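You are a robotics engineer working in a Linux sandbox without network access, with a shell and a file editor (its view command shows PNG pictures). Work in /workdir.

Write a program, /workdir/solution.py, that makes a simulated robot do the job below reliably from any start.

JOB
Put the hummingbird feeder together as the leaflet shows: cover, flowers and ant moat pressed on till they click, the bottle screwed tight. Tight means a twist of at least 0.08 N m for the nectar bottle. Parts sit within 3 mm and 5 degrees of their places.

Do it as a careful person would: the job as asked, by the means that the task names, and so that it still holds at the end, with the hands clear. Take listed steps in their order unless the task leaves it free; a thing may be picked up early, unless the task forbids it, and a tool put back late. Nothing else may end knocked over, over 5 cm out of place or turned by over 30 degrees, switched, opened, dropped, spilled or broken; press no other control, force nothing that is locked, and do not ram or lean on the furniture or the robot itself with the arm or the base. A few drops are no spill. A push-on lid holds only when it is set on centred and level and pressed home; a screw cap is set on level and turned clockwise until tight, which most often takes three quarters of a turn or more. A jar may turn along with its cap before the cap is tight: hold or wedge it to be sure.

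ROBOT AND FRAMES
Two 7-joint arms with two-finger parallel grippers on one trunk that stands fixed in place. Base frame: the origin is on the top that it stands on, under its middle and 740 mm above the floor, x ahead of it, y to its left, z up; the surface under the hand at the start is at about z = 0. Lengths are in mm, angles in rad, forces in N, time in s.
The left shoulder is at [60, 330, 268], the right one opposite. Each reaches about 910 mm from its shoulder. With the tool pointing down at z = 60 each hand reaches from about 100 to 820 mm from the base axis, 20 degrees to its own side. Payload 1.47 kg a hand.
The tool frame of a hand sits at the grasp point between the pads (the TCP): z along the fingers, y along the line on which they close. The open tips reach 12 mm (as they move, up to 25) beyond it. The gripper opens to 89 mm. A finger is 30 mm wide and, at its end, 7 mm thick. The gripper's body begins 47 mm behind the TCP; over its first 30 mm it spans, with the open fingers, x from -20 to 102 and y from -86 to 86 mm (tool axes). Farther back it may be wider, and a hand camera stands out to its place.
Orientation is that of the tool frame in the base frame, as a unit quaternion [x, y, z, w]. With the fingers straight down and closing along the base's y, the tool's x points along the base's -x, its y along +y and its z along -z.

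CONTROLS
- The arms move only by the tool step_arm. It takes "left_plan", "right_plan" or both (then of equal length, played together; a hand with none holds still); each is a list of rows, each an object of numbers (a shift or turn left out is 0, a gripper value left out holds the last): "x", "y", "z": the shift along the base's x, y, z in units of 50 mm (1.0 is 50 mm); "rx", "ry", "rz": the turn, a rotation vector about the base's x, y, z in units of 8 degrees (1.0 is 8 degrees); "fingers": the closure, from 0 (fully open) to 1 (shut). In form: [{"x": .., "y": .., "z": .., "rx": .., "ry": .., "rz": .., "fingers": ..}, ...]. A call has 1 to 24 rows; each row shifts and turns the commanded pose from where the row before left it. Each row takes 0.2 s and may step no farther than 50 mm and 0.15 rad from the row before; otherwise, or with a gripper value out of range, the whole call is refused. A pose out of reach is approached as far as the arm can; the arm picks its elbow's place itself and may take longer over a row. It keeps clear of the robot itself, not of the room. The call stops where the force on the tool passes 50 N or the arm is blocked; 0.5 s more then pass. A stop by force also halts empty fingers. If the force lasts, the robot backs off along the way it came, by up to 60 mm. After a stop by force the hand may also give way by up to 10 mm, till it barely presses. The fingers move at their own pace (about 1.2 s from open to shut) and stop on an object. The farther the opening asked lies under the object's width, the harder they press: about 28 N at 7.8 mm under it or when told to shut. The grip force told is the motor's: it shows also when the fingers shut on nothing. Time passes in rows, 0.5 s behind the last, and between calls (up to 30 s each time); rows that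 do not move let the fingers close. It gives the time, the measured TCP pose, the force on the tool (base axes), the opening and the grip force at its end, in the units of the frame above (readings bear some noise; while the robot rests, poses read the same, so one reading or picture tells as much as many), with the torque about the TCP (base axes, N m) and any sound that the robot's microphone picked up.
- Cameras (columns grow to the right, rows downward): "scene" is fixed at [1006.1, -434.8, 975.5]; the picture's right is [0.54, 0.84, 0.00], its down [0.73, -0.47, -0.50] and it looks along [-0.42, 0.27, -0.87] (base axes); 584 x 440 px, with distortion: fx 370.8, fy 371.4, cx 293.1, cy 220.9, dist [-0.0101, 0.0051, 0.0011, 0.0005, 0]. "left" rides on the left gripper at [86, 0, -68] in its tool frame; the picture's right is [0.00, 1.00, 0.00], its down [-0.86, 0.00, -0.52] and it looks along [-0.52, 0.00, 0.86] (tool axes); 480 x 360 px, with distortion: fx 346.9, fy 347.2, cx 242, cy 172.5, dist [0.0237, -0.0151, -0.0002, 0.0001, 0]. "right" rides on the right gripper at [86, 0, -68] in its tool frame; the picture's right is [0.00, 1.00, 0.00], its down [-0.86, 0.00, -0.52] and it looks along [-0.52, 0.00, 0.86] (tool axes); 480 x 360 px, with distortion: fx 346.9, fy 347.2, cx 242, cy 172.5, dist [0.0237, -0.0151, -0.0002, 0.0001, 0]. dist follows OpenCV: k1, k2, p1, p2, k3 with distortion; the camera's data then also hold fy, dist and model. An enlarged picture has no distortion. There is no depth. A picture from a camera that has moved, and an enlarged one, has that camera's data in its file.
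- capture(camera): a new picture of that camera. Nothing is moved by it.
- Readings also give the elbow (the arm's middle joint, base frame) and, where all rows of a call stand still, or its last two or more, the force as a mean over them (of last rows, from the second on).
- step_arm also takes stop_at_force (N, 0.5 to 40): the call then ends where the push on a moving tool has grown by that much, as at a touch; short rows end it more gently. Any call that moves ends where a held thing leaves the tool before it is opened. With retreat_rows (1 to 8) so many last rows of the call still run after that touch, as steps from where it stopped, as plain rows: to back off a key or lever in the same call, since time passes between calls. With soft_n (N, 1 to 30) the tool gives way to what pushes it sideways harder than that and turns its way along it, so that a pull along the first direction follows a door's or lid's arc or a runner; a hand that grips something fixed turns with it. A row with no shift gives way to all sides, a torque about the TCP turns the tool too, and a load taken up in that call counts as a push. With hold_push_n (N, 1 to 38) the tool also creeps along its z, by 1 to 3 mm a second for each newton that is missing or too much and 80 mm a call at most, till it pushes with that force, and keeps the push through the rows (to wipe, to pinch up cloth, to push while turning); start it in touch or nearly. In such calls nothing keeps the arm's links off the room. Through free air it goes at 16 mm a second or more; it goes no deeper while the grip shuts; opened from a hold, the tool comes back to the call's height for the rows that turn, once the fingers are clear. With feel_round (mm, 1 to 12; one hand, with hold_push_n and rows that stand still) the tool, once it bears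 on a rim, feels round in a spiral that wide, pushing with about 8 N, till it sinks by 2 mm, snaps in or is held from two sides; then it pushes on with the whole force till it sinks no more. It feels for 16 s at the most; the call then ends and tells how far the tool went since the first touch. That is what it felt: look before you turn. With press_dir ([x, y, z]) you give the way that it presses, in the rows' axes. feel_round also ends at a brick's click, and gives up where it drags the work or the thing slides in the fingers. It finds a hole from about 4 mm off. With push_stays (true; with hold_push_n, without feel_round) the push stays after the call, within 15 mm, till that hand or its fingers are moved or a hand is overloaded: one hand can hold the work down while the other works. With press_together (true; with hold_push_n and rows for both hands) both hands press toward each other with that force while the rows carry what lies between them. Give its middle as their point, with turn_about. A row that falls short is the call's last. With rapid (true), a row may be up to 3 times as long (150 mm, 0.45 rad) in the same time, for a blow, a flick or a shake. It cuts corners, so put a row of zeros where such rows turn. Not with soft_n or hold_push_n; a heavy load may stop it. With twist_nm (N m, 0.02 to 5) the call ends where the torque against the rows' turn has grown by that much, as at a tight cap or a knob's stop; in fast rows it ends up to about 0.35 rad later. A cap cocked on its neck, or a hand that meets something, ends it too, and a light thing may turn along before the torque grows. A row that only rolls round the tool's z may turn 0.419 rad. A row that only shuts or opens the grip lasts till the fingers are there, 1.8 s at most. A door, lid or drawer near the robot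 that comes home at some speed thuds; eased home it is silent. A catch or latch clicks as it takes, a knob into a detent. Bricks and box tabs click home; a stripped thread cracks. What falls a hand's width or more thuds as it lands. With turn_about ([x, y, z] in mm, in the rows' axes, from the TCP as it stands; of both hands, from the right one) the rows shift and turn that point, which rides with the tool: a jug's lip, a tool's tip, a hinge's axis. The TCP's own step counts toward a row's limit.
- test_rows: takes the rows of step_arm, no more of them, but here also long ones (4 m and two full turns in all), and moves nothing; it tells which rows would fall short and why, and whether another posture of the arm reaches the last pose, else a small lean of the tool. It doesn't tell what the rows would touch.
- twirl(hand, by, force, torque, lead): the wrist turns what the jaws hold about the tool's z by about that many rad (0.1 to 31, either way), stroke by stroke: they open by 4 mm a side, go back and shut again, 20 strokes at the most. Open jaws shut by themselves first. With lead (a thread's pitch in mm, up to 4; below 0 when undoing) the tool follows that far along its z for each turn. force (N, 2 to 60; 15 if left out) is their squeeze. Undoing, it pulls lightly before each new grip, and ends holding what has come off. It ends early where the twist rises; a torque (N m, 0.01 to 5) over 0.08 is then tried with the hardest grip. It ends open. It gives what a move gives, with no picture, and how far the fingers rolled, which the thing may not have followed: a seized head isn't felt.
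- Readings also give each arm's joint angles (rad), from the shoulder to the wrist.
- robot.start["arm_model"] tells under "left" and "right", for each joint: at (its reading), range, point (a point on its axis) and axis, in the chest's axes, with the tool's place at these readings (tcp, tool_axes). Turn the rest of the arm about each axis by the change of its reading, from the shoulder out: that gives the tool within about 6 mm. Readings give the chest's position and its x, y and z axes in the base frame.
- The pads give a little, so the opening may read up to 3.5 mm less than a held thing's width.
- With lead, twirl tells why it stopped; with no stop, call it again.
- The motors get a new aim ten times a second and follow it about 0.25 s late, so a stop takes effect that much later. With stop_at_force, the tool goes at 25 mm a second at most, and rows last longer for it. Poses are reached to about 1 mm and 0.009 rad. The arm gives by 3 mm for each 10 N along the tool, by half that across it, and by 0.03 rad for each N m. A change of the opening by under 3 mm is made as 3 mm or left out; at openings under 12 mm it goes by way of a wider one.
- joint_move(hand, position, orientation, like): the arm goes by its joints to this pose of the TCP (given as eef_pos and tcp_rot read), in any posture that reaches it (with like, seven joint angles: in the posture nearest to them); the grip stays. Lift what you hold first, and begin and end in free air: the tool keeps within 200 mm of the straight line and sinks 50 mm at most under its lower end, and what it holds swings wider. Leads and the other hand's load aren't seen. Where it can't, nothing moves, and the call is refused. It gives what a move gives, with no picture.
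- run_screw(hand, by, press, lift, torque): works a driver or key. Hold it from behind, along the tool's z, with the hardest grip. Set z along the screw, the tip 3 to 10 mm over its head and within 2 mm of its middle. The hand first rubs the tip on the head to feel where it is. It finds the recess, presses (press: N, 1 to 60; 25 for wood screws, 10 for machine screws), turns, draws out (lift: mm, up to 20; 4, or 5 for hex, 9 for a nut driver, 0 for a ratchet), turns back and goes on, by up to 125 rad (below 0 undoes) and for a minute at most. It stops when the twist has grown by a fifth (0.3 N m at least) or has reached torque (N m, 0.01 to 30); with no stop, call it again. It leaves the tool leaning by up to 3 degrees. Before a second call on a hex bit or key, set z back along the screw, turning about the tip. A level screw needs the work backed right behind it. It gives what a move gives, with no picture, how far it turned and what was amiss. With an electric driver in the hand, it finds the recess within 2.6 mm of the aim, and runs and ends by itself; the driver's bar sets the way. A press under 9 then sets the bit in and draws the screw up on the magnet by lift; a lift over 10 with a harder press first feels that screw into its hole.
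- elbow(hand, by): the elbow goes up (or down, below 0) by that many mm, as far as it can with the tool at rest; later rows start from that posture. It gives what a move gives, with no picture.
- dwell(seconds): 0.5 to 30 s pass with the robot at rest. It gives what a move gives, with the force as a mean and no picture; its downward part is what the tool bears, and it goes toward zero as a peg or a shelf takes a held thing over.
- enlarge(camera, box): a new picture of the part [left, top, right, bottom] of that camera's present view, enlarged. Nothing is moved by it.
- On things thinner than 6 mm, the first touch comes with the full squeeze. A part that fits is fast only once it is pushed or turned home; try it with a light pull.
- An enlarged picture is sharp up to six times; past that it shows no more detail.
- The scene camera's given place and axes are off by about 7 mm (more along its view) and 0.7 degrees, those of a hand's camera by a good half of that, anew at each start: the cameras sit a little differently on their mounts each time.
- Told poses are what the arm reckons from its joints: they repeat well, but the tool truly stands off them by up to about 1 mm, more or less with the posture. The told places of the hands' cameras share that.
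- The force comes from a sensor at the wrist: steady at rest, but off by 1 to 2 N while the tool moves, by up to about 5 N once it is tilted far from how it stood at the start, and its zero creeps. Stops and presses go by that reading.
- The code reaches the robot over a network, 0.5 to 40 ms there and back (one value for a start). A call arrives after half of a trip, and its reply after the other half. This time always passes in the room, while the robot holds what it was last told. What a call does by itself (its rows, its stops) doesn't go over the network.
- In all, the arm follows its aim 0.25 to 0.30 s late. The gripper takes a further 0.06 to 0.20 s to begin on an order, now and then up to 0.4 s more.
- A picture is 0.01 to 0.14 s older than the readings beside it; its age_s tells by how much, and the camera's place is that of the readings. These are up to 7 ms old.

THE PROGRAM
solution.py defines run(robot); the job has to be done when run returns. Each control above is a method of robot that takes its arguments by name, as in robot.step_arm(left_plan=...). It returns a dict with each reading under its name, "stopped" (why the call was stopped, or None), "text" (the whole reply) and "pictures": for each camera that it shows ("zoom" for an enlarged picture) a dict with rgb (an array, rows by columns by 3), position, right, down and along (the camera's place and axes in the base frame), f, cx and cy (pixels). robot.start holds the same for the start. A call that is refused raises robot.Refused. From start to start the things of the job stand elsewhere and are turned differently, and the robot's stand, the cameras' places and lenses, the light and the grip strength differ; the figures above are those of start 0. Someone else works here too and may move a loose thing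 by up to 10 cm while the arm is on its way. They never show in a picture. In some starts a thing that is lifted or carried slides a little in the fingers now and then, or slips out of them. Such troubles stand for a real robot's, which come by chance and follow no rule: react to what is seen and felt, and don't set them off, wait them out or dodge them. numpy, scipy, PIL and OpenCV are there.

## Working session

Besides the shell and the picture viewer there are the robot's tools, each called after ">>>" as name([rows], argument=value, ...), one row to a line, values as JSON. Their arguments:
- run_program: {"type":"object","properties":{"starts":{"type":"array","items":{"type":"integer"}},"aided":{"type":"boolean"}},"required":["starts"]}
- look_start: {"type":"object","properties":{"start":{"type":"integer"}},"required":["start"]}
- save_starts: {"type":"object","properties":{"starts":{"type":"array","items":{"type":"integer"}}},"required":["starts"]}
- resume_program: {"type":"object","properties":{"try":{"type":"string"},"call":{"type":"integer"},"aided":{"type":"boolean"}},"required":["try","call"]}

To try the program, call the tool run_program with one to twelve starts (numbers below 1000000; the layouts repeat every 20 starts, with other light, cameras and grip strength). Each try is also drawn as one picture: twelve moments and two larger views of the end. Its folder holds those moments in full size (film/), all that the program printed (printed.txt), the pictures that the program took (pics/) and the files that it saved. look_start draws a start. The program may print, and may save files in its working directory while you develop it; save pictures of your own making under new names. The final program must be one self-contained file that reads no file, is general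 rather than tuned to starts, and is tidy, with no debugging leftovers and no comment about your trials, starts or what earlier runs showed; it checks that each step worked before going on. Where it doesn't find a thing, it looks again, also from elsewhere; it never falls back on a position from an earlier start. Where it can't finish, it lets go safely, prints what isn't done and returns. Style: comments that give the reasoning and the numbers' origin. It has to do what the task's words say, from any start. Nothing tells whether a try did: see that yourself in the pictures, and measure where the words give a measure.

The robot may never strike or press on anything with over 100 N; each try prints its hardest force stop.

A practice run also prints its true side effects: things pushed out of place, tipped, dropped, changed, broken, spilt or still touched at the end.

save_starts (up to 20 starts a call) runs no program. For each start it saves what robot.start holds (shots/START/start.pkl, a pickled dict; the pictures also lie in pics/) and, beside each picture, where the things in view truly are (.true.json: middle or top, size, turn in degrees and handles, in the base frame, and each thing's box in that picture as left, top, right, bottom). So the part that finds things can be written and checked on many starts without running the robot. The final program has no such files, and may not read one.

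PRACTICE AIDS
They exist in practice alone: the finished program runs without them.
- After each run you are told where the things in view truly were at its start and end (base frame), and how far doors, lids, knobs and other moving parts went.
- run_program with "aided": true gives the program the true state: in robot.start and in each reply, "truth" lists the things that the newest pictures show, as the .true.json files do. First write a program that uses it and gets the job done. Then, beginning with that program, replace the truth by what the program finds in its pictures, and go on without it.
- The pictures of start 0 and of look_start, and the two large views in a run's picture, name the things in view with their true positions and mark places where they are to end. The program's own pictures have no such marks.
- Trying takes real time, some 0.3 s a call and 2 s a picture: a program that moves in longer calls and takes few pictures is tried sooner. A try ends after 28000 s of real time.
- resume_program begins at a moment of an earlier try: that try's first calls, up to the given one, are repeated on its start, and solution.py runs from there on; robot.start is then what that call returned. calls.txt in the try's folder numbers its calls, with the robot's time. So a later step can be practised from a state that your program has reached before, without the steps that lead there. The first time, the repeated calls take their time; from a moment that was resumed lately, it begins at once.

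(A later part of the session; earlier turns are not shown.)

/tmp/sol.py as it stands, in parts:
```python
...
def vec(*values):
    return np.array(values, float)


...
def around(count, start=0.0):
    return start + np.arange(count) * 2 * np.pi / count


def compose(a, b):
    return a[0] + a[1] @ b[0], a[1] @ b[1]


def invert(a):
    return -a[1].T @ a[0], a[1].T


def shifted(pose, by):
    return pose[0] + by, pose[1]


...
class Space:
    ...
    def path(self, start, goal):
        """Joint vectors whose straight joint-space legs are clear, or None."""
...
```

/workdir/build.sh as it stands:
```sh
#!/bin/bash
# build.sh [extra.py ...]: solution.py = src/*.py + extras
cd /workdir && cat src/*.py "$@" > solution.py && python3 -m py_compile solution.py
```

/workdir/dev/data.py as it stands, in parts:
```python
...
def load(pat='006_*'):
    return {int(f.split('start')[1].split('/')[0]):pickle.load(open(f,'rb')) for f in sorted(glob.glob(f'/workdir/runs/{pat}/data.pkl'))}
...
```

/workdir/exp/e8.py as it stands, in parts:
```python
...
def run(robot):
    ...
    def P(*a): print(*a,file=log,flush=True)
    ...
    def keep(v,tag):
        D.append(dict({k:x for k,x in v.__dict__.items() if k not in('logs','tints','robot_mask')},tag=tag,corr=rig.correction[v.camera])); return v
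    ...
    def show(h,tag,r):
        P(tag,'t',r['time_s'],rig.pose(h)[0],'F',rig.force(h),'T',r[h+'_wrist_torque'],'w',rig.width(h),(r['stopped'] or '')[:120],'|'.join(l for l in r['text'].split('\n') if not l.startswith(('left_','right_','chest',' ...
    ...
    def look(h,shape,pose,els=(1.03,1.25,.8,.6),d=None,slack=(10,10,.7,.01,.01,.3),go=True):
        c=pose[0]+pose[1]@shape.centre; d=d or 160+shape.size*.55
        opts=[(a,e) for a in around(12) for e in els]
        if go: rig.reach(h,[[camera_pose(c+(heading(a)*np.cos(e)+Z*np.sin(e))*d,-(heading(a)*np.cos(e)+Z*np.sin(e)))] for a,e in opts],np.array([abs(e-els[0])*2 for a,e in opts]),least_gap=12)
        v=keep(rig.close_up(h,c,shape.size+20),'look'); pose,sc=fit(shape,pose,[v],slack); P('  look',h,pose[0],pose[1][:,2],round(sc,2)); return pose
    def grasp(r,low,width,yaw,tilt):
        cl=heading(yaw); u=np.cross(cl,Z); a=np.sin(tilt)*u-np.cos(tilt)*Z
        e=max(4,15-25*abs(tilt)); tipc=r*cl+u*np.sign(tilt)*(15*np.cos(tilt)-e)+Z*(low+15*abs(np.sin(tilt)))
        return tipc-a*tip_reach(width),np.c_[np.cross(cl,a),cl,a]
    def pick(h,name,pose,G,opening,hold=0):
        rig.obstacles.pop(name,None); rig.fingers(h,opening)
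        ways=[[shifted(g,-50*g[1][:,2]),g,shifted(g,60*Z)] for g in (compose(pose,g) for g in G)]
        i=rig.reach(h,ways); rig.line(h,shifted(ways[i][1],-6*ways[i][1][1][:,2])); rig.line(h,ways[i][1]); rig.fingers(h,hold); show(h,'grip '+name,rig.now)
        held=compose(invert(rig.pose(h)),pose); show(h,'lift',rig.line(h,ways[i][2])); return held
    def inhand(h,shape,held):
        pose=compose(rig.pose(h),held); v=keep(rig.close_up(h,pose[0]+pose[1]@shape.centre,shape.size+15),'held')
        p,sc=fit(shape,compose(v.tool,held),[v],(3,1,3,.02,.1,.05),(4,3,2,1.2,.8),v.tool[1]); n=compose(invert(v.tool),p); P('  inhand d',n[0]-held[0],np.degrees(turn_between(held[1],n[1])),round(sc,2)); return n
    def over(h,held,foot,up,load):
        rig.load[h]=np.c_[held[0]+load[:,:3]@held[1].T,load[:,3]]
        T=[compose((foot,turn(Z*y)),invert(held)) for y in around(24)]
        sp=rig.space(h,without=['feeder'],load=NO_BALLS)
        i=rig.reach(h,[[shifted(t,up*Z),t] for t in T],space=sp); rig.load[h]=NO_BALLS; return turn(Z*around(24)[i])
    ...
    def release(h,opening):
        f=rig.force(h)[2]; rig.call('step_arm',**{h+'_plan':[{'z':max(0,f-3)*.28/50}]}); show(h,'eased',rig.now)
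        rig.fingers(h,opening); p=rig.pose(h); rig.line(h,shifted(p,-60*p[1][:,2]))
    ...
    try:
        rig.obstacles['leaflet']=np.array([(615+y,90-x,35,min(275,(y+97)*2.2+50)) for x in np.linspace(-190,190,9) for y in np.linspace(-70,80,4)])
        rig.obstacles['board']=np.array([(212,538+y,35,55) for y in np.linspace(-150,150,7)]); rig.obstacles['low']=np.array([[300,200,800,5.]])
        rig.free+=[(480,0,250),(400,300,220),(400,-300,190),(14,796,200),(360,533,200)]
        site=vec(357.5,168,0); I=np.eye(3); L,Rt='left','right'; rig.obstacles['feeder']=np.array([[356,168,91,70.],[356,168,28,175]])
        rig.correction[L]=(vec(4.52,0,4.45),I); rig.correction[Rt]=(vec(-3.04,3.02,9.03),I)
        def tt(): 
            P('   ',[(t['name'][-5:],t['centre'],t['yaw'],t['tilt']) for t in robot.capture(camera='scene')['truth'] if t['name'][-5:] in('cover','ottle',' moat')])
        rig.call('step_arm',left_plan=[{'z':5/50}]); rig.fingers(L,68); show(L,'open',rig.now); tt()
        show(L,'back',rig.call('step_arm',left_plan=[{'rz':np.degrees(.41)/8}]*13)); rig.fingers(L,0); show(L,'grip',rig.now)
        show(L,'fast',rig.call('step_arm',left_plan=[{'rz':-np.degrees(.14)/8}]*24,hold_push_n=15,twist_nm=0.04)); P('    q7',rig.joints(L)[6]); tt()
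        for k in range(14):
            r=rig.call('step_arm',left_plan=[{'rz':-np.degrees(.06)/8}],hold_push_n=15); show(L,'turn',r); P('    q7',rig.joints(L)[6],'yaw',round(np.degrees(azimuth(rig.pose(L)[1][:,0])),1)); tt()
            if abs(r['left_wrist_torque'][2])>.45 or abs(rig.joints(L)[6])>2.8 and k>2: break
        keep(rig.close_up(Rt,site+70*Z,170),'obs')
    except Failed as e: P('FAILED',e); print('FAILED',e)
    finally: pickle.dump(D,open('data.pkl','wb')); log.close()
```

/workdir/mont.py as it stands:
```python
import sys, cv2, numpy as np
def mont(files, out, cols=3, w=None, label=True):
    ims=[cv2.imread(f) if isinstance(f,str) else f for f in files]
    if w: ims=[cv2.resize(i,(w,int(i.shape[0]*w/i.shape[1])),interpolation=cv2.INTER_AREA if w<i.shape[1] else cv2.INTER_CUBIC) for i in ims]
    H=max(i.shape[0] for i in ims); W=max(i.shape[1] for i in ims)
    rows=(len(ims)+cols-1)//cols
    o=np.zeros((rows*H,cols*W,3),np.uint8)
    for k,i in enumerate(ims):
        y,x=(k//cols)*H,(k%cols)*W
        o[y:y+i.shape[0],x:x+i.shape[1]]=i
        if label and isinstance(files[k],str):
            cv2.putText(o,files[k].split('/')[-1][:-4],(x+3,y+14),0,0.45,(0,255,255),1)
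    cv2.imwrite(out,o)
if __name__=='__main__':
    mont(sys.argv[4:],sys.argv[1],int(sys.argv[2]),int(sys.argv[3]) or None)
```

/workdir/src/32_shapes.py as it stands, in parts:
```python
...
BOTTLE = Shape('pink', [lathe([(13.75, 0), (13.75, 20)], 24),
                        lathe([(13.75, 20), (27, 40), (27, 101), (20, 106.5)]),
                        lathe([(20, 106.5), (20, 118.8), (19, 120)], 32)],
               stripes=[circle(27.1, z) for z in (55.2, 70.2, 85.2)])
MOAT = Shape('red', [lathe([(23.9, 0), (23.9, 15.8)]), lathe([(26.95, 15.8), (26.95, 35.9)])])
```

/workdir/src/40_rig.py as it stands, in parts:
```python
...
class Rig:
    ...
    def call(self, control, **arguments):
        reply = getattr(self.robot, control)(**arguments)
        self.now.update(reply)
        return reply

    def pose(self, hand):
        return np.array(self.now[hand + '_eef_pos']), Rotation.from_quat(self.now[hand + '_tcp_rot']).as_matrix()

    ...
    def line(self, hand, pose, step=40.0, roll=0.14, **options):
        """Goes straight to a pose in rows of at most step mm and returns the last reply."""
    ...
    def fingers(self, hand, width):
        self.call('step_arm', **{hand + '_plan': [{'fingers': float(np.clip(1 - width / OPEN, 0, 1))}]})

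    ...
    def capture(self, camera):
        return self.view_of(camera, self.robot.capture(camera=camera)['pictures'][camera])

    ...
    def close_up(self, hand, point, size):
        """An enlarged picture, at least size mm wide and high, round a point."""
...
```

```bash
cd /workdir; cut -c1-260 runs/013_start4/log.txt | sed "s/, (' moat.*//"; tail -3 runs/013_start4/calls.txt
```

```text
/workdir/runs/013_start4 OFF 0
open t 251.6 [357.2 168.1 143.9] F [ 0.7 -0.2  0.3] T [0.05, 0.08, 0.0] w 68.3  
    [('cover', [358.0, 169.0, 45.0], -85.0, 0), ('ottle', [358.0, 169.0, 109.0], 64.0, 0)
back t 254.8 [357.5 168.1 143.9] F [0.4 0.  0.4] T [0.02, 0.04, 0.0] w 68.3  
grip t 256.6 [357.3 167.9 144.3] F [0.3 0.1 0.1] T [0.01, 0.04, -0.01] w 54.1  
fast t 264.8 [359.9 166.6 142.3] F [ 0.8  1.1 14.1] T [0.04, 0.22, 0.01] w 54.1  
    q7 -0.942
    [('cover', [360.0, 167.0, 45.0], -87.0, 0), ('ottle', [360.0, 167.0, 106.0], -129.0, 0)
turn t 265.6 [360.  166.5 142.2] F [ 0.3  1.1 14.2] T [0.04, 0.19, 0.02] w 54.1  
    q7 -1.004 yaw -91.1
    [('cover', [360.0, 167.0, 45.0], -87.0, 0), ('ottle', [360.0, 167.0, 106.0], -132.0, 0)
turn t 266.4 [360.2 166.7 142.2] F [-0.5  0.  14.5] T [-0.06, 0.28, 0.01] w 54.1  
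    q7 -1.066 yaw -94.6
    [('cover', [360.0, 167.0, 45.0], -87.0, 0), ('ottle', [360.0, 167.0, 106.0], -136.0, 0)
turn t 267.2 [360.1 166.4 142.1] F [-0.4  1.6 16.4] T [0.04, 0.22, 0.02] w 54.1  
    q7 -1.117 yaw -97.9
    [('cover', [360.0, 167.0, 45.0], -87.0, 0), ('ottle', [360.0, 167.0, 106.0], -139.0, 0)
turn t 268.0 [360.  166.4 142.1] F [ 0.7  1.  14.4] T [0.02, 0.23, 0.01] w 54.1  
    q7 -1.178 yaw -101.4
    [('cover', [360.0, 167.0, 45.0], -87.0, 0), ('ottle', [360.0, 167.0, 106.0], -143.0, 0)
turn t 268.8 [360.2 166.5 142.1] F [-0.8  0.  14.7] T [-0.02, 0.27, 0.02] w 54.1  
    q7 -1.236 yaw -104.8
    [('cover', [360.0, 167.0, 45.0], -87.0, 0), ('ottle', [360.0, 167.0, 106.0], -146.0, 0)
turn t 269.7 [360.1 166.3 142. ] F [ 0.7  1.3 14.6] T [0.05, 0.22, 0.01] w 54.1  
    q7 -1.29 yaw -108.3
    [('cover', [360.0, 167.0, 45.0], -87.0, 0), ('ottle', [360.0, 167.0, 106.0], -149.0, 0)
turn t 270.4 [360.1 166.2 142. ] F [ 0.9  1.1 14.3] T [0.06, 0.21, 0.01] w 54.1  
    q7 -1.347 yaw -111.8
    [('cover', [360.0, 167.0, 45.0], -87.0, 0), ('ottle', [360.0, 166.0, 106.0], -153.0, 0)
turn t 271.2 [360.3 166.2 141.9] F [ 0.   1.8 16.4] T [0.05, 0.24, 0.01] w 54.1  
    q7 -1.407 yaw -115.2
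    [('cover', [361.0, 167.0, 45.0], -87.0, 0), ('ottle', [360.0, 166.0, 106.0], -156.0, 0)
turn t 272.0 [360.2 166.1 141.9] F [ 0.8  1.1 14.3] T [0.05, 0.2, 0.02] w 54.1  
    q7 -1.461 yaw -118.5
    [('cover', [360.0, 166.0, 45.0], -87.0, 0), ('ottle', [360.0, 166.0, 106.0], -160.0, 0)
turn t 272.8 [360.1 166.3 141.9] F [ 0.9  0.9 14.4] T [0.22, 0.34, 0.02] w 54.1  
    q7 -1.52 yaw -122.0
    [('cover', [360.0, 166.0, 45.0], -87.0, 0), ('ottle', [360.0, 167.0, 106.0], -163.0, 0)
turn t 273.6 [360.2 166.1 141.8] F [ 0.7  0.5 13.8] T [0.1, 0.18, 0.02] w 54.1  
    q7 -1.574 yaw -125.3
    [('cover', [361.0, 166.0, 45.0], -87.0, 0), ('ottle', [360.0, 166.0, 106.0], -166.0, 0)
turn t 274.3 [360.5 166.3 141.6] F [-0.7 -0.4 14.7] T [0.01, 0.27, 0.01] w 54.1  
    q7 -1.635 yaw -129.1
    [('cover', [361.0, 166.0, 45.0], -87.0, 0), ('ottle', [361.0, 166.0, 106.0], -170.0, 0)
turn t 275.1 [360.3 166.  141.5] F [ 0.   1.1 16.3] T [0.09, 0.27, 0.01] w 54.1  
    q7 -1.691 yaw -132.5
    [('cover', [361.0, 166.0, 45.0], -87.0, 0), ('ottle', [360.0, 166.0, 106.0], -174.0, 0)
turn t 275.9 [360.5 166.1 141.5] F [-0.5 -0.2 14.4] T [0.08, 0.26, 0.01] w 54.1  
    q7 -1.747 yaw -135.8
    [('cover', [361.0, 166.0, 45.0], -87.0, 0), ('ottle', [361.0, 166.0, 106.0], -177.0, 0)
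321 275.9 s step_arm
322 275.9 s capture
323 275.9 s enlarge
```

```bash
cd /workdir; python3 - <<'E'
s=open('/workdir/exp/e8.py').read()
s=s.replace("*13)); rig.fingers","*11)); rig.fingers").replace("rig.call('step_arm',left_plan=[{'z':5/50}]); rig.fingers(L,68)","rig.call('step_arm',left_plan=[{'z':7/50}]); rig.fingers(L,68)")
s=s.replace("show(L,'fast',rig.call('step_arm',left_plan=[{'rz':-np.degrees(.14)/8}]*24,","show(L,'fast',rig.call('step_arm',left_plan=[{'rz':-np.degrees(.21)/8}]*24,").replace("range(14)","range(8)")
open('/workdir/exp/e8.py','w').write(s)
E
./build.sh exp/e8.py
```

```text
(no output)
```

>>> resume_program(try="runs/013_start4", call=321, aided=true)

```text
start 4: the program ran to its end; ended at 294 s after 28 calls; force stops 0; side effects: feeder bottle is still touched; picture: runs/014_start4/film.png
truly, at the start (base frame, mm): feeder basin middle [285.0, 239.0, 20.0], turned -82.0 degrees; perch ring middle [211.0, 33.0, 10.0], turned 178.0 degrees; feeder cover middle [342.0, -215.0, 15.0], turned -113.0 degrees; plastic flower middle [169.0, 261.0, 13.0], turned 55.0 degrees; plastic flower middle [360.0, 533.0, 13.0], turned -51.0 degrees; plastic flower middle [260.0, 438.0, 12.0], turned -5.0 degrees; plastic flower middle [159.0, 633.0, 13.0], turned 24.0 degrees; nectar bottle middle [14.0, 796.0, 27.0], turned 153.0 degrees; ant moat middle [339.0, 464.0, 28.0], turned 10.0 degrees; feeder leaflet middle [615.0, 90.0, 133.0], turned -90.0 degrees; drying board middle [212.0, 538.0, 28.0], turned -93.0 degrees
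truly, at the end (base frame, mm): feeder basin middle [364.0, 166.0, 20.0], turned -101.0 degrees; perch ring middle [364.0, 167.0, 27.0], turned 159.0 degrees; feeder cover middle [364.0, 166.0, 45.0], turned -95.0 degrees; plastic flower middle [169.0, 261.0, 13.0], turned 55.0 degrees; plastic flower middle [392.0, 133.0, 58.0], turned -130.0 degrees; plastic flower middle [260.0, 438.0, 12.0], turned -5.0 degrees; plastic flower middle [336.0, 199.0, 58.0], turned -108.0 degrees; nectar bottle middle [364.0, 166.0, 104.0], turned 49.0 degrees; ant moat middle [339.0, 464.0, 28.0], turned 10.0 degrees; feeder leaflet middle [615.0, 90.0, 133.0], turned -90.0 degrees; drying board middle [212.0, 538.0, 28.0], turned -93.0 degrees
```

```bash
cd /workdir; cut -c1-300 runs/014_start4/log.txt | sed "s/, (' moat.*//"; tail -3 runs/014_start4/calls.txt
```

```text
/workdir/runs/014_start4 OFF 0
open t 279.4 [356.7 168.  140.1] F [0.3 0.  0. ] T [0.02, 0.03, 0.0] w 67.7  
    [('cover', [357.0, 168.0, 45.0], -86.0, 0), ('ottle', [357.0, 168.0, 106.0], -177.0, 0)
back t 282.2 [357.1 168.1 140.3] F [ 0.8 -0.2 -0.2] T [0.05, 0.09, 0.01] w 67.7  
grip t 284.0 [356.9 168.1 140.4] F [0.6 0.  0.1] T [0.03, 0.07, 0.0] w 53.6  
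fast t 287.4 [359.4 167.1 139.1] F [-0.2  0.   0.9] T [0.05, 0.05, 0.02] w 53.6 stopped in row 11 (left hand): the torque grew by the amount asked; the commanded pose is now the measured one 
    q7 0.745
    [('cover', [360.0, 168.0, 45.0], -78.0, 0), ('ottle', [360.0, 168.0, 105.0], 76.0, 0)
turn t 288.2 [361.1 166.5 139.2] F [-0.4  0.9 11.2] T [0.13, 0.3, 0.13] w 53.6  
    q7 0.696 yaw 12.1
    [('cover', [362.0, 167.0, 45.0], -80.0, 0), ('ottle', [362.0, 167.0, 105.0], 73.0, 0)
turn t 289.0 [361.2 166.5 139.2] F [-1.5  0.7 13.2] T [0.19, 0.24, 0.13] w 53.6  
    q7 0.642 yaw 8.8
    [('cover', [362.0, 167.0, 45.0], -81.0, 0), ('ottle', [362.0, 167.0, 104.0], 69.0, 0)
turn t 289.8 [362.1 166.  138.8] F [-0.2  2.9 14.5] T [0.22, 0.17, 0.14] w 53.6  
    q7 0.586 yaw 5.4
    [('cover', [363.0, 167.0, 45.0], -82.0, 0), ('ottle', [363.0, 167.0, 104.0], 66.0, 0)
turn t 290.6 [362.5 165.9 138.8] F [-1.   2.3 14.1] T [0.1, 0.05, 0.13] w 53.6  
    q7 0.524 yaw 1.8
    [('cover', [363.0, 167.0, 45.0], -82.0, 0), ('ottle', [363.0, 167.0, 104.0], 62.0, 0)
turn t 291.3 [362.5 166.1 138.8] F [ 0.1  0.4 13.8] T [0.11, 0.04, 0.19] w 53.6  
    q7 0.469 yaw -1.3
    [('cover', [363.0, 167.0, 45.0], -84.0, 0), ('ottle', [363.0, 167.0, 104.0], 59.0, 0)
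turn t 292.1 [363.1 165.9 138.8] F [ 0.6  0.7 15.5] T [0.09, 0.14, 0.23] w 53.6  
    q7 0.41 yaw -4.7
    [('cover', [364.0, 166.0, 45.0], -88.0, 0), ('ottle', [364.0, 166.0, 104.0], 56.0, 0)
turn t 292.9 [363.4 165.5 138.8] F [-0.3  0.2 15.7] T [0.07, 0.11, 0.19] w 53.6  
    q7 0.353 yaw -8.1
    [('cover', [364.0, 166.0, 45.0], -91.0, 0), ('ottle', [364.0, 166.0, 104.0], 52.0, 0)
turn t 293.7 [363.2 165.4 138.8] F [ 0.5  1.1 15.1] T [0.1, 0.11, 0.2] w 53.6  
    q7 0.297 yaw -11.5
    [('cover', [364.0, 166.0, 45.0], -95.0, 0), ('ottle', [364.0, 166.0, 104.0], 49.0, 0)
347 293.7 s step_arm
348 293.7 s capture
349 293.7 s enlarge
```

```bash
cd /workdir
python3 - <<'E'
s=open('/workdir/exp/e8.py').read()
a=s.index("        rig.call('step_arm',left_plan=[{'z':7/50}])"); b=s.index("        keep(rig.close_up(Rt,site+70*Z,170),'obs')\n    except")
s=s[:a]+'''        show(L,'ease',rig.call('step_arm',left_plan=[{'z':8/50}])); rig.fingers(L,89); show(L,'open',rig.now); tt(); rig.line(L,shifted(rig.pose(L),90*Z))
        site=vec(361,167,0); b=look(L,BOTTLE,(site+44*Z,I),els=(.5,.7),slack=(8,8,2,.01,.01,.01)); 
        m=look(L,MOAT,(vec(339,464,0),I)); held=pick(L,'moat',m,[grasp(0,18,54,y,0) for y in around(12)],72); held=inhand(L,MOAT,held)
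        Ry=over(L,held,b[0]+130*Z,30,B((0,0,25),28)); held=inhand(L,MOAT,held); keep(rig.capture(L),'wide'); b2=look(L,BOTTLE,b,go=False,slack=(8,8,2,.01,.01,.01))
        T=compose((b[0]+106.5*Z,Ry),invert(held)); P('seat',T[0]); rig.line(L,shifted(T,18*Z)); show(L,'touch',rig.line(L,shifted(T,-1*Z),stop_at_force=3))
        for f in (10,17,24,31,38):
            r=rig.call('step_arm',left_plan=[{}]*2,hold_push_n=f); show(L,'push',r)
            if r.get('heard'): break
        tt(); release(L,72); tt(); keep(rig.capture(L),'wide')
'''+s[b:]
open('/workdir/exp/e9.py','w').write(s)
E
./build.sh exp/e9.py
```

```text
(no output)
```

>>> resume_program(try="runs/014_start4", call=347, aided=true)

```text
start 4: the program ran to its end; ended at 321 s after 37 calls; force stops 0; side effects: none; picture: runs/015_start4/film.png
truly, at the start (base frame, mm): feeder basin middle [285.0, 239.0, 20.0], turned -82.0 degrees; perch ring middle [211.0, 33.0, 10.0], turned 178.0 degrees; feeder cover middle [342.0, -215.0, 15.0], turned -113.0 degrees; plastic flower middle [169.0, 261.0, 13.0], turned 55.0 degrees; plastic flower middle [360.0, 533.0, 13.0], turned -51.0 degrees; plastic flower middle [260.0, 438.0, 12.0], turned -5.0 degrees; plastic flower middle [159.0, 633.0, 13.0], turned 24.0 degrees; nectar bottle middle [14.0, 796.0, 27.0], turned 153.0 degrees; ant moat middle [339.0, 464.0, 28.0], turned 10.0 degrees; feeder leaflet middle [615.0, 90.0, 133.0], turned -90.0 degrees; drying board middle [212.0, 538.0, 28.0], turned -93.0 degrees
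truly, at the end (base frame, mm): feeder basin middle [361.0, 165.0, 20.0], turned -100.0 degrees; perch ring middle [361.0, 166.0, 28.0], turned 159.0 degrees; feeder cover middle [361.0, 165.0, 45.0], turned -94.0 degrees; plastic flower middle [169.0, 261.0, 13.0], turned 55.0 degrees; plastic flower middle [389.0, 133.0, 58.0], turned -130.0 degrees; plastic flower middle [260.0, 438.0, 12.0], turned -5.0 degrees; plastic flower middle [333.0, 198.0, 58.0], turned -108.0 degrees; nectar bottle middle [361.0, 165.0, 105.0], turned 50.0 degrees; ant moat middle [361.0, 165.0, 180.0], turned -46.0 degrees; feeder leaflet middle [615.0, 90.0, 133.0], turned -90.0 degrees
```

```bash
cd /workdir; cut -c1-300 runs/015_start4/log.txt; tail -3 runs/015_start4/calls.txt
```

```text
/workdir/runs/015_start4 OFF 0
ease t 296.1 [360.6 166.7 138.9] F [2.  0.2 2.2] T [-0.01, -0.08, 0.01] w 53.6  
open t 297.4 [359.2 167.1 137.8] F [0.5 0.3 0. ] T [-0.03, 0.06, 0.01] w 88.7  
    [('cover', [360.0, 167.0, 45.0], -96.0, 0), ('ottle', [360.0, 167.0, 105.0], 48.0, 0), (' moat', [339.0, 464.0, 28.0], 10.0, 0)]
  look left [358.5  167.64  44.66] [-0. -0.  1.] 0.79
  look left [338.01 464.4   -0.26] [ 0. -0.  1.] 1.0
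grip moat t 307.2 [338.3 464.1  40.2] F [ 0.3 -0.2  0.8] T [0.05, 0.06, 0.01] w 54.7  
lift t 308.4 [338.1 464.7  99.6] F [0.7 0.3 0.2] T [-0.02, 0.08, 0.0] w 54.7  
  inhand d [-0.96 -0.06 -0.22] [0.16 0.33 0.12] 0.96
  inhand d [-0.06 -0.02  0.08] [0.08 0.02 0.05] 0.96
  look left [359.97 168.42  46.07] [-0. -0.  1.] 0.55
seat [359.7  167.42 191.47]
touch t 313.6 [360.5 167.1 193.8] F [0.3 0.  1.3] T [0.04, 0.05, 0.01] w 54.7 stopped in row 1 (left hand): the force on the tool changed by as much as was asked; the commanded pose now lies on the  
push t 314.6 [360.7 166.1 193.5] F [-0.5  1.6  9.8] T [0.21, 0.19, 0.01] w 54.7  
push t 315.5 [361.5 165.7 193.4] F [-3.   2.4 18. ] T [0.25, 0.24, 0.0] w 54.7  
push t 316.4 [362.6 165.3 192.2] F [-4.1  1.2 22. ] T [0.09, 0.16, -0.07] w 54.7  
push t 317.4 [362.8 164.7 185.1] F [-0.5  0.9 17.5] T [0.14, 0.15, -0.06] w 54.1  heard: snap
    [('cover', [361.0, 165.0, 45.0], -94.0, 0), ('ottle', [362.0, 165.0, 104.0], 50.0, 0), (' moat', [362.0, 165.0, 180.0], -46.0, 0)]
eased t 318.2 [362.7 165.1 185.2] F [ 1.2 -1.5 10.3] T [0.04, -0.01, 0.01] w 54.1  
    [('cover', [361.0, 165.0, 45.0], -94.0, 0), ('ottle', [361.0, 165.0, 105.0], 50.0, 0), (' moat', [361.0, 165.0, 180.0], -46.0, 0)]
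382 320.7 s capture
383 320.7 s capture
384 320.8 s enlarge
```

View /workdir/runs/015_start4/film.png

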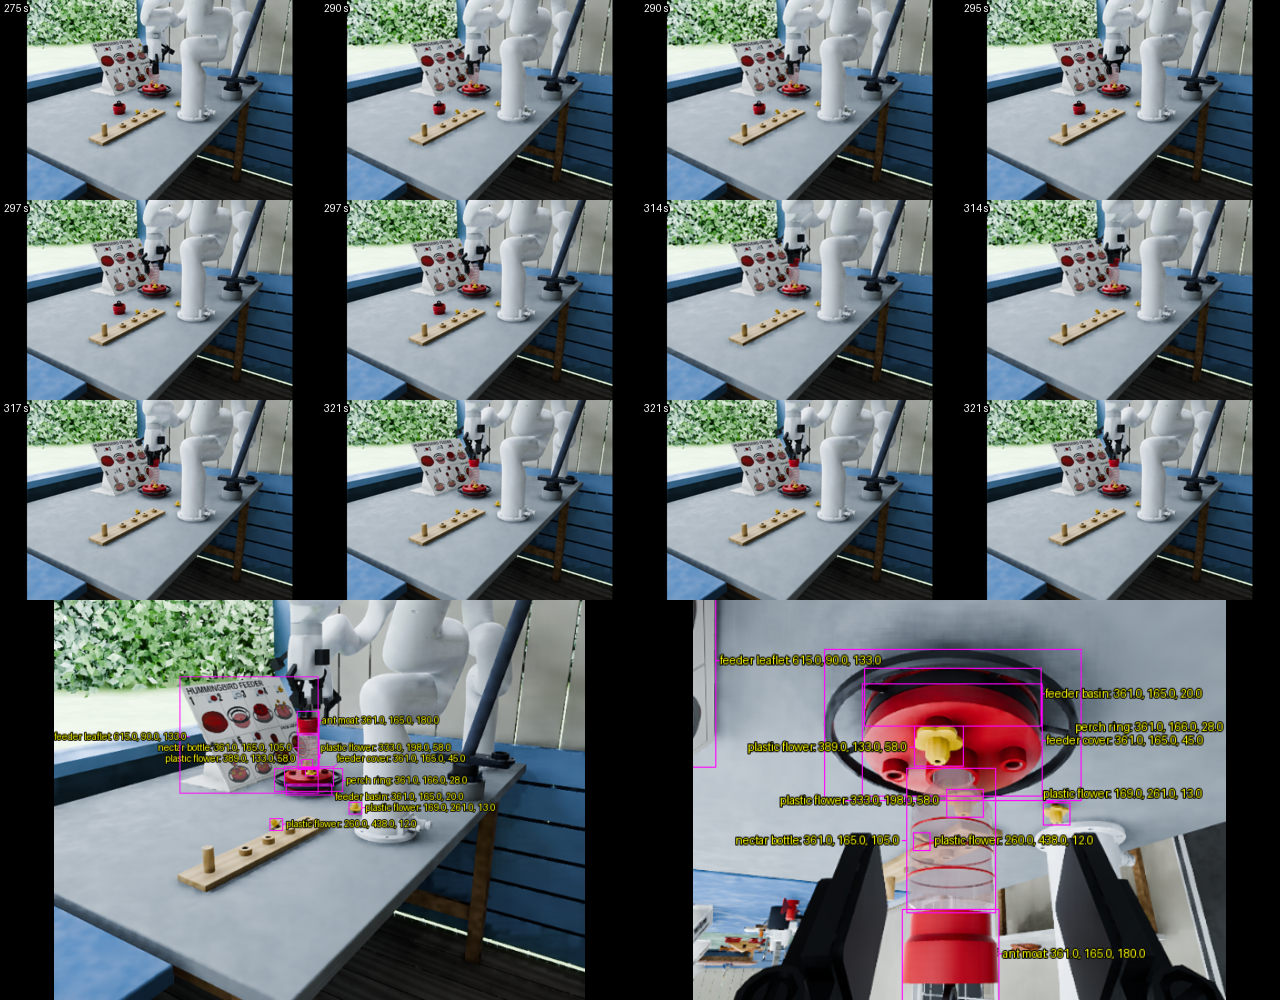

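```bash
cd /workdir
cat dev/data.py; cat dev/show.py | head -40; python3 - <<'E'
import pickle,numpy as np
L=pickle.load(open('/workdir/dev/layouts.pkl','rb'))
for s in range(20):
    print(s,[(n[-7:],tuple(int(v) for v in c),int(np.degrees(y)),int(t)) for n,c,sz,y,t in L[s] if 'leaflet' in n or 'board' in n or 'basin' in n])
print(set(n for s in L for n,*_ in L[s]))
E
```

```text
import pickle, glob, sys, numpy as np, cv2
sys.path.insert(0,'/workdir'); from mont import mont
np.set_printoptions(precision=2,suppress=True,linewidth=170)
def load(pat='006_*'):
    return {int(f.split('start')[1].split('/')[0]):pickle.load(open(f,'rb')) for f in sorted(glob.glob(f'/workdir/runs/{pat}/data.pkl'))}
import builtins
def lib():
    src=''.join(open(f).read() for f in sorted(glob.glob('/workdir/src/*.py')))
    open('/tmp/sol.py','w').write(src); sys.path.insert(0,'/tmp'); import sol; return sol
S=lib(); globals().update({k:v for k,v in vars(S).items() if not k.startswith('__')})
def mk(v,corr=None):
    at,ax=v['told']
    pic=dict(rgb=v['rgb'],position=at,right=ax[:,0],down=ax[:,1],along=ax[:,2],f=v['focal'][0],fy=v['focal'][1],cx=v['middle'][0],cy=v['middle'][1],dist=v.get('dist',0))
    balls={h:robot_balls(h,v['joints'][h],89) for h in HANDS} if 'joints' in v else v['balls']
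    w=View(pic,v['camera'],corr or NO_CORRECTION,balls,v['tool'] and compose(invert(v['tool']),v['told']),v['width']); w.tag=v.get('tag'); w.thing=v.get('thing'); return w
def draw(view,shape,pose,text='',k=2,gamma=1):
    im=cv2.resize((255*(view.rgb[:,:,::-1]/255.)**gamma).astype('u1'),None,fx=k,fy=k,interpolation=cv2.INTER_CUBIC)
    loc,n,kind=contour(shape,pose,view,4); P=pose[0]+loc@pose[1].T
    for u,ok in zip(view.project(P),view.shows(P)): cv2.circle(im,tuple(np.round((u*k+(k-1)/2)*8).astype(int).tolist()),6,(0,255,0) if ok else (255,0,0),-1,shift=3)
    cv2.putText(im,text,(4,22),0,.7,(0,255,255),2); return im
from data import *
A=load(sys.argv[4] if len(sys.argv)>4 else '006_*'); ims=[]
for s,D in A.items():
    for v in D['views']:
        if v['tag']=='close' and sys.argv[1] in v['thing']['name']:
            im=v['rgb'][:,:,::-1].copy(); cv2.putText(im,f"{s} {v['thing']['tilt']}",(3,14),0,.5,(0,255,255)); ims.append(im)
mont(ims[:int(sys.argv[3])],'/workdir/v/a.png',int(sys.argv[2]),min(480,1920//int(sys.argv[2])))
0 [('r basin', (432, -124, 20), -155, 0), ('leaflet', (459, 313, 133), -4, 0), ('g board', (153, -109, 28), 0, 0)]
1 [('r basin', (450, -144, 20), -85, 0), ('leaflet', (513, 271, 133), -19, 0), ('g board', (153, -110, 28), 0, 0)]
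2 [('r basin', (194, 195, 20), 179, 0), ('leaflet', (614, 249, 133), -93, 0), ('g board', (194, 539, 28), -85, 0)]
3 [('r basin', (377, -45, 20), -107, 0), ('leaflet', (454, 196, 76), -48, 99)]
4 [('r basin', (285, 239, 20), -82, 0), ('leaflet', (615, 90, 133), -90, 0), ('g board', (212, 538, 28), -93, 0)]
5 [('r basin', (206, 207, 20), -147, 0), ('leaflet', (632, 180, 133), -102, 0), ('g board', (175, 502, 28), -93, 0)]
6 [('r basin', (379, 250, 20), -126, 0), ('leaflet', (632, 265, 133), -85, 0), ('g board', (216, 542, 28), -83, 0)]
7 [('r basin', (253, 237, 20), -7, 0), ('leaflet', (568, 170, 133), -106, 0), ('g board', (231, 561, 28), -92, 0)]
8 [('r basin', (476, -63, 20), -170, 0), ('leaflet', (575, -305, 133), 172, 0)]
9 [('r basin', (217, 215, 20), 0, 0), ('leaflet', (589, 123, 133), -75, 0), ('g board', (240, 498, 28), -90, 0)]
10 [('r basin', (413, 233, 20), 2, 0), ('leaflet', (634, 269, 133), -94, 0), ('g board', (240, 498, 28), -90, 0)]
11 [('r basin', (422, 135, 20), 154, 0), ('leaflet', (560, -335, 133), 178, 0)]
12 [('r basin', (262, -205, 20), -50, 0), ('leaflet', (554, -62, 133), -49, 0)]
13 [('r basin', (349, 259, 20), 6, 0), ('leaflet', (588, 273, 133), -96, 0), ('g board', (238, 605, 28), -77, 0)]
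14 [('r basin', (246, 232, 20), -74, 0), ('g board', (269, 516, 28), -92, 0), ('leaflet', (626, 254, 133), -88, 0)]
15 [('r basin', (180, 6, 20), 19, 0), ('leaflet', (567, -138, 133), -91, 0), ('g board', (240, 298, 28), -90, 0)]
16 [('r basin', (334, 47, 20), -179, 0), ('leaflet', (485, 309, 133), -5, 0)]
17 [('r basin', (326, 228, 20), -14, 0), ('leaflet', (595, 160, 133), -88, 0), ('g board', (244, 537, 28), -100, 0)]
18 [('r basin', (500, -70, 20), 0, 0), ('leaflet', (500, 339, 133), 0, 0), ('g board', (203, -110, 28), 0, 0)]
19 [('r basin', (254, 212, 20), -24, 0), ('leaflet', (579, 191, 133), -88, 0), ('g board', (240, 498, 28), -90, 0)]
{'der cover', 'erch ring', 'ant moat', 'r leaflet', 'ic flower', 'ing board', 'der basin', 'ar bottle'}
```

```bash
cd /workdir/dev; cat > t_sv.py <<'E'
from data import *
A=load()
for s in map(int,sys.argv[1:]):
    D=A[s]; ims=[]
    print(s,[(v['tag'],v['camera']) for v in D['views'] if v['tag'] not in('close',)][:30])
    for v in D['views']:
        if v['tag'] in('pairA',) or v['tag']=='start':
            im=v['rgb'][:,:,::-1].copy(); im=cv2.resize(im,(480,360)); 
            if v['camera']!='scene': im=im[::-1,::-1].copy()
            cv2.putText(im,f"{s} {v['tag']} {v['camera']}",(3,14),0,.5,(0,255,255)); ims.append(im)
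    mont(ims,f'/workdir/v/sv{s}.png',4,400)
E
python3 t_sv.py 0 3 8 | cut -c1-300; cd ..; python3 - <<'E'
import sys; sys.path.insert(0,'/workdir')
from mont import mont
import cv2
mont([cv2.imread(f'/workdir/shots/{s}/pics/000_scene.png') for s in range(20)],'/workdir/v/all.png',5,400)
E
```

```text
0 [('start', 'scene'), ('start', 'left'), ('start', 'right'), ('pairA', 'left'), ('pairB', 'left'), ('pairA', 'left'), ('pairB', 'left'), ('pairA', 'left'), ('pairB', 'left'), ('pairA', 'left'), ('pairB', 'left'), ('finger', 'left'), ('finger', 'left'), ('pairA', 'right'), ('pairB', 'right'), ('pair
3 [('start', 'scene'), ('start', 'left'), ('start', 'right'), ('pairA', 'left'), ('pairB', 'left'), ('pairA', 'left'), ('pairB', 'left'), ('pairA', 'left'), ('pairB', 'left'), ('pairA', 'left'), ('pairB', 'left'), ('finger', 'left'), ('finger', 'left'), ('pairA', 'right'), ('pairB', 'right'), ('pair
8 [('start', 'scene'), ('start', 'left'), ('start', 'right'), ('pairA', 'right'), ('pairB', 'right'), ('pairA', 'right'), ('pairB', 'right'), ('pairA', 'right'), ('pairB', 'right'), ('finger', 'right'), ('finger', 'right'), ('pairA', 'right'), ('pairB', 'right'), ('pairA', 'left'), ('pairB', 'left')
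```

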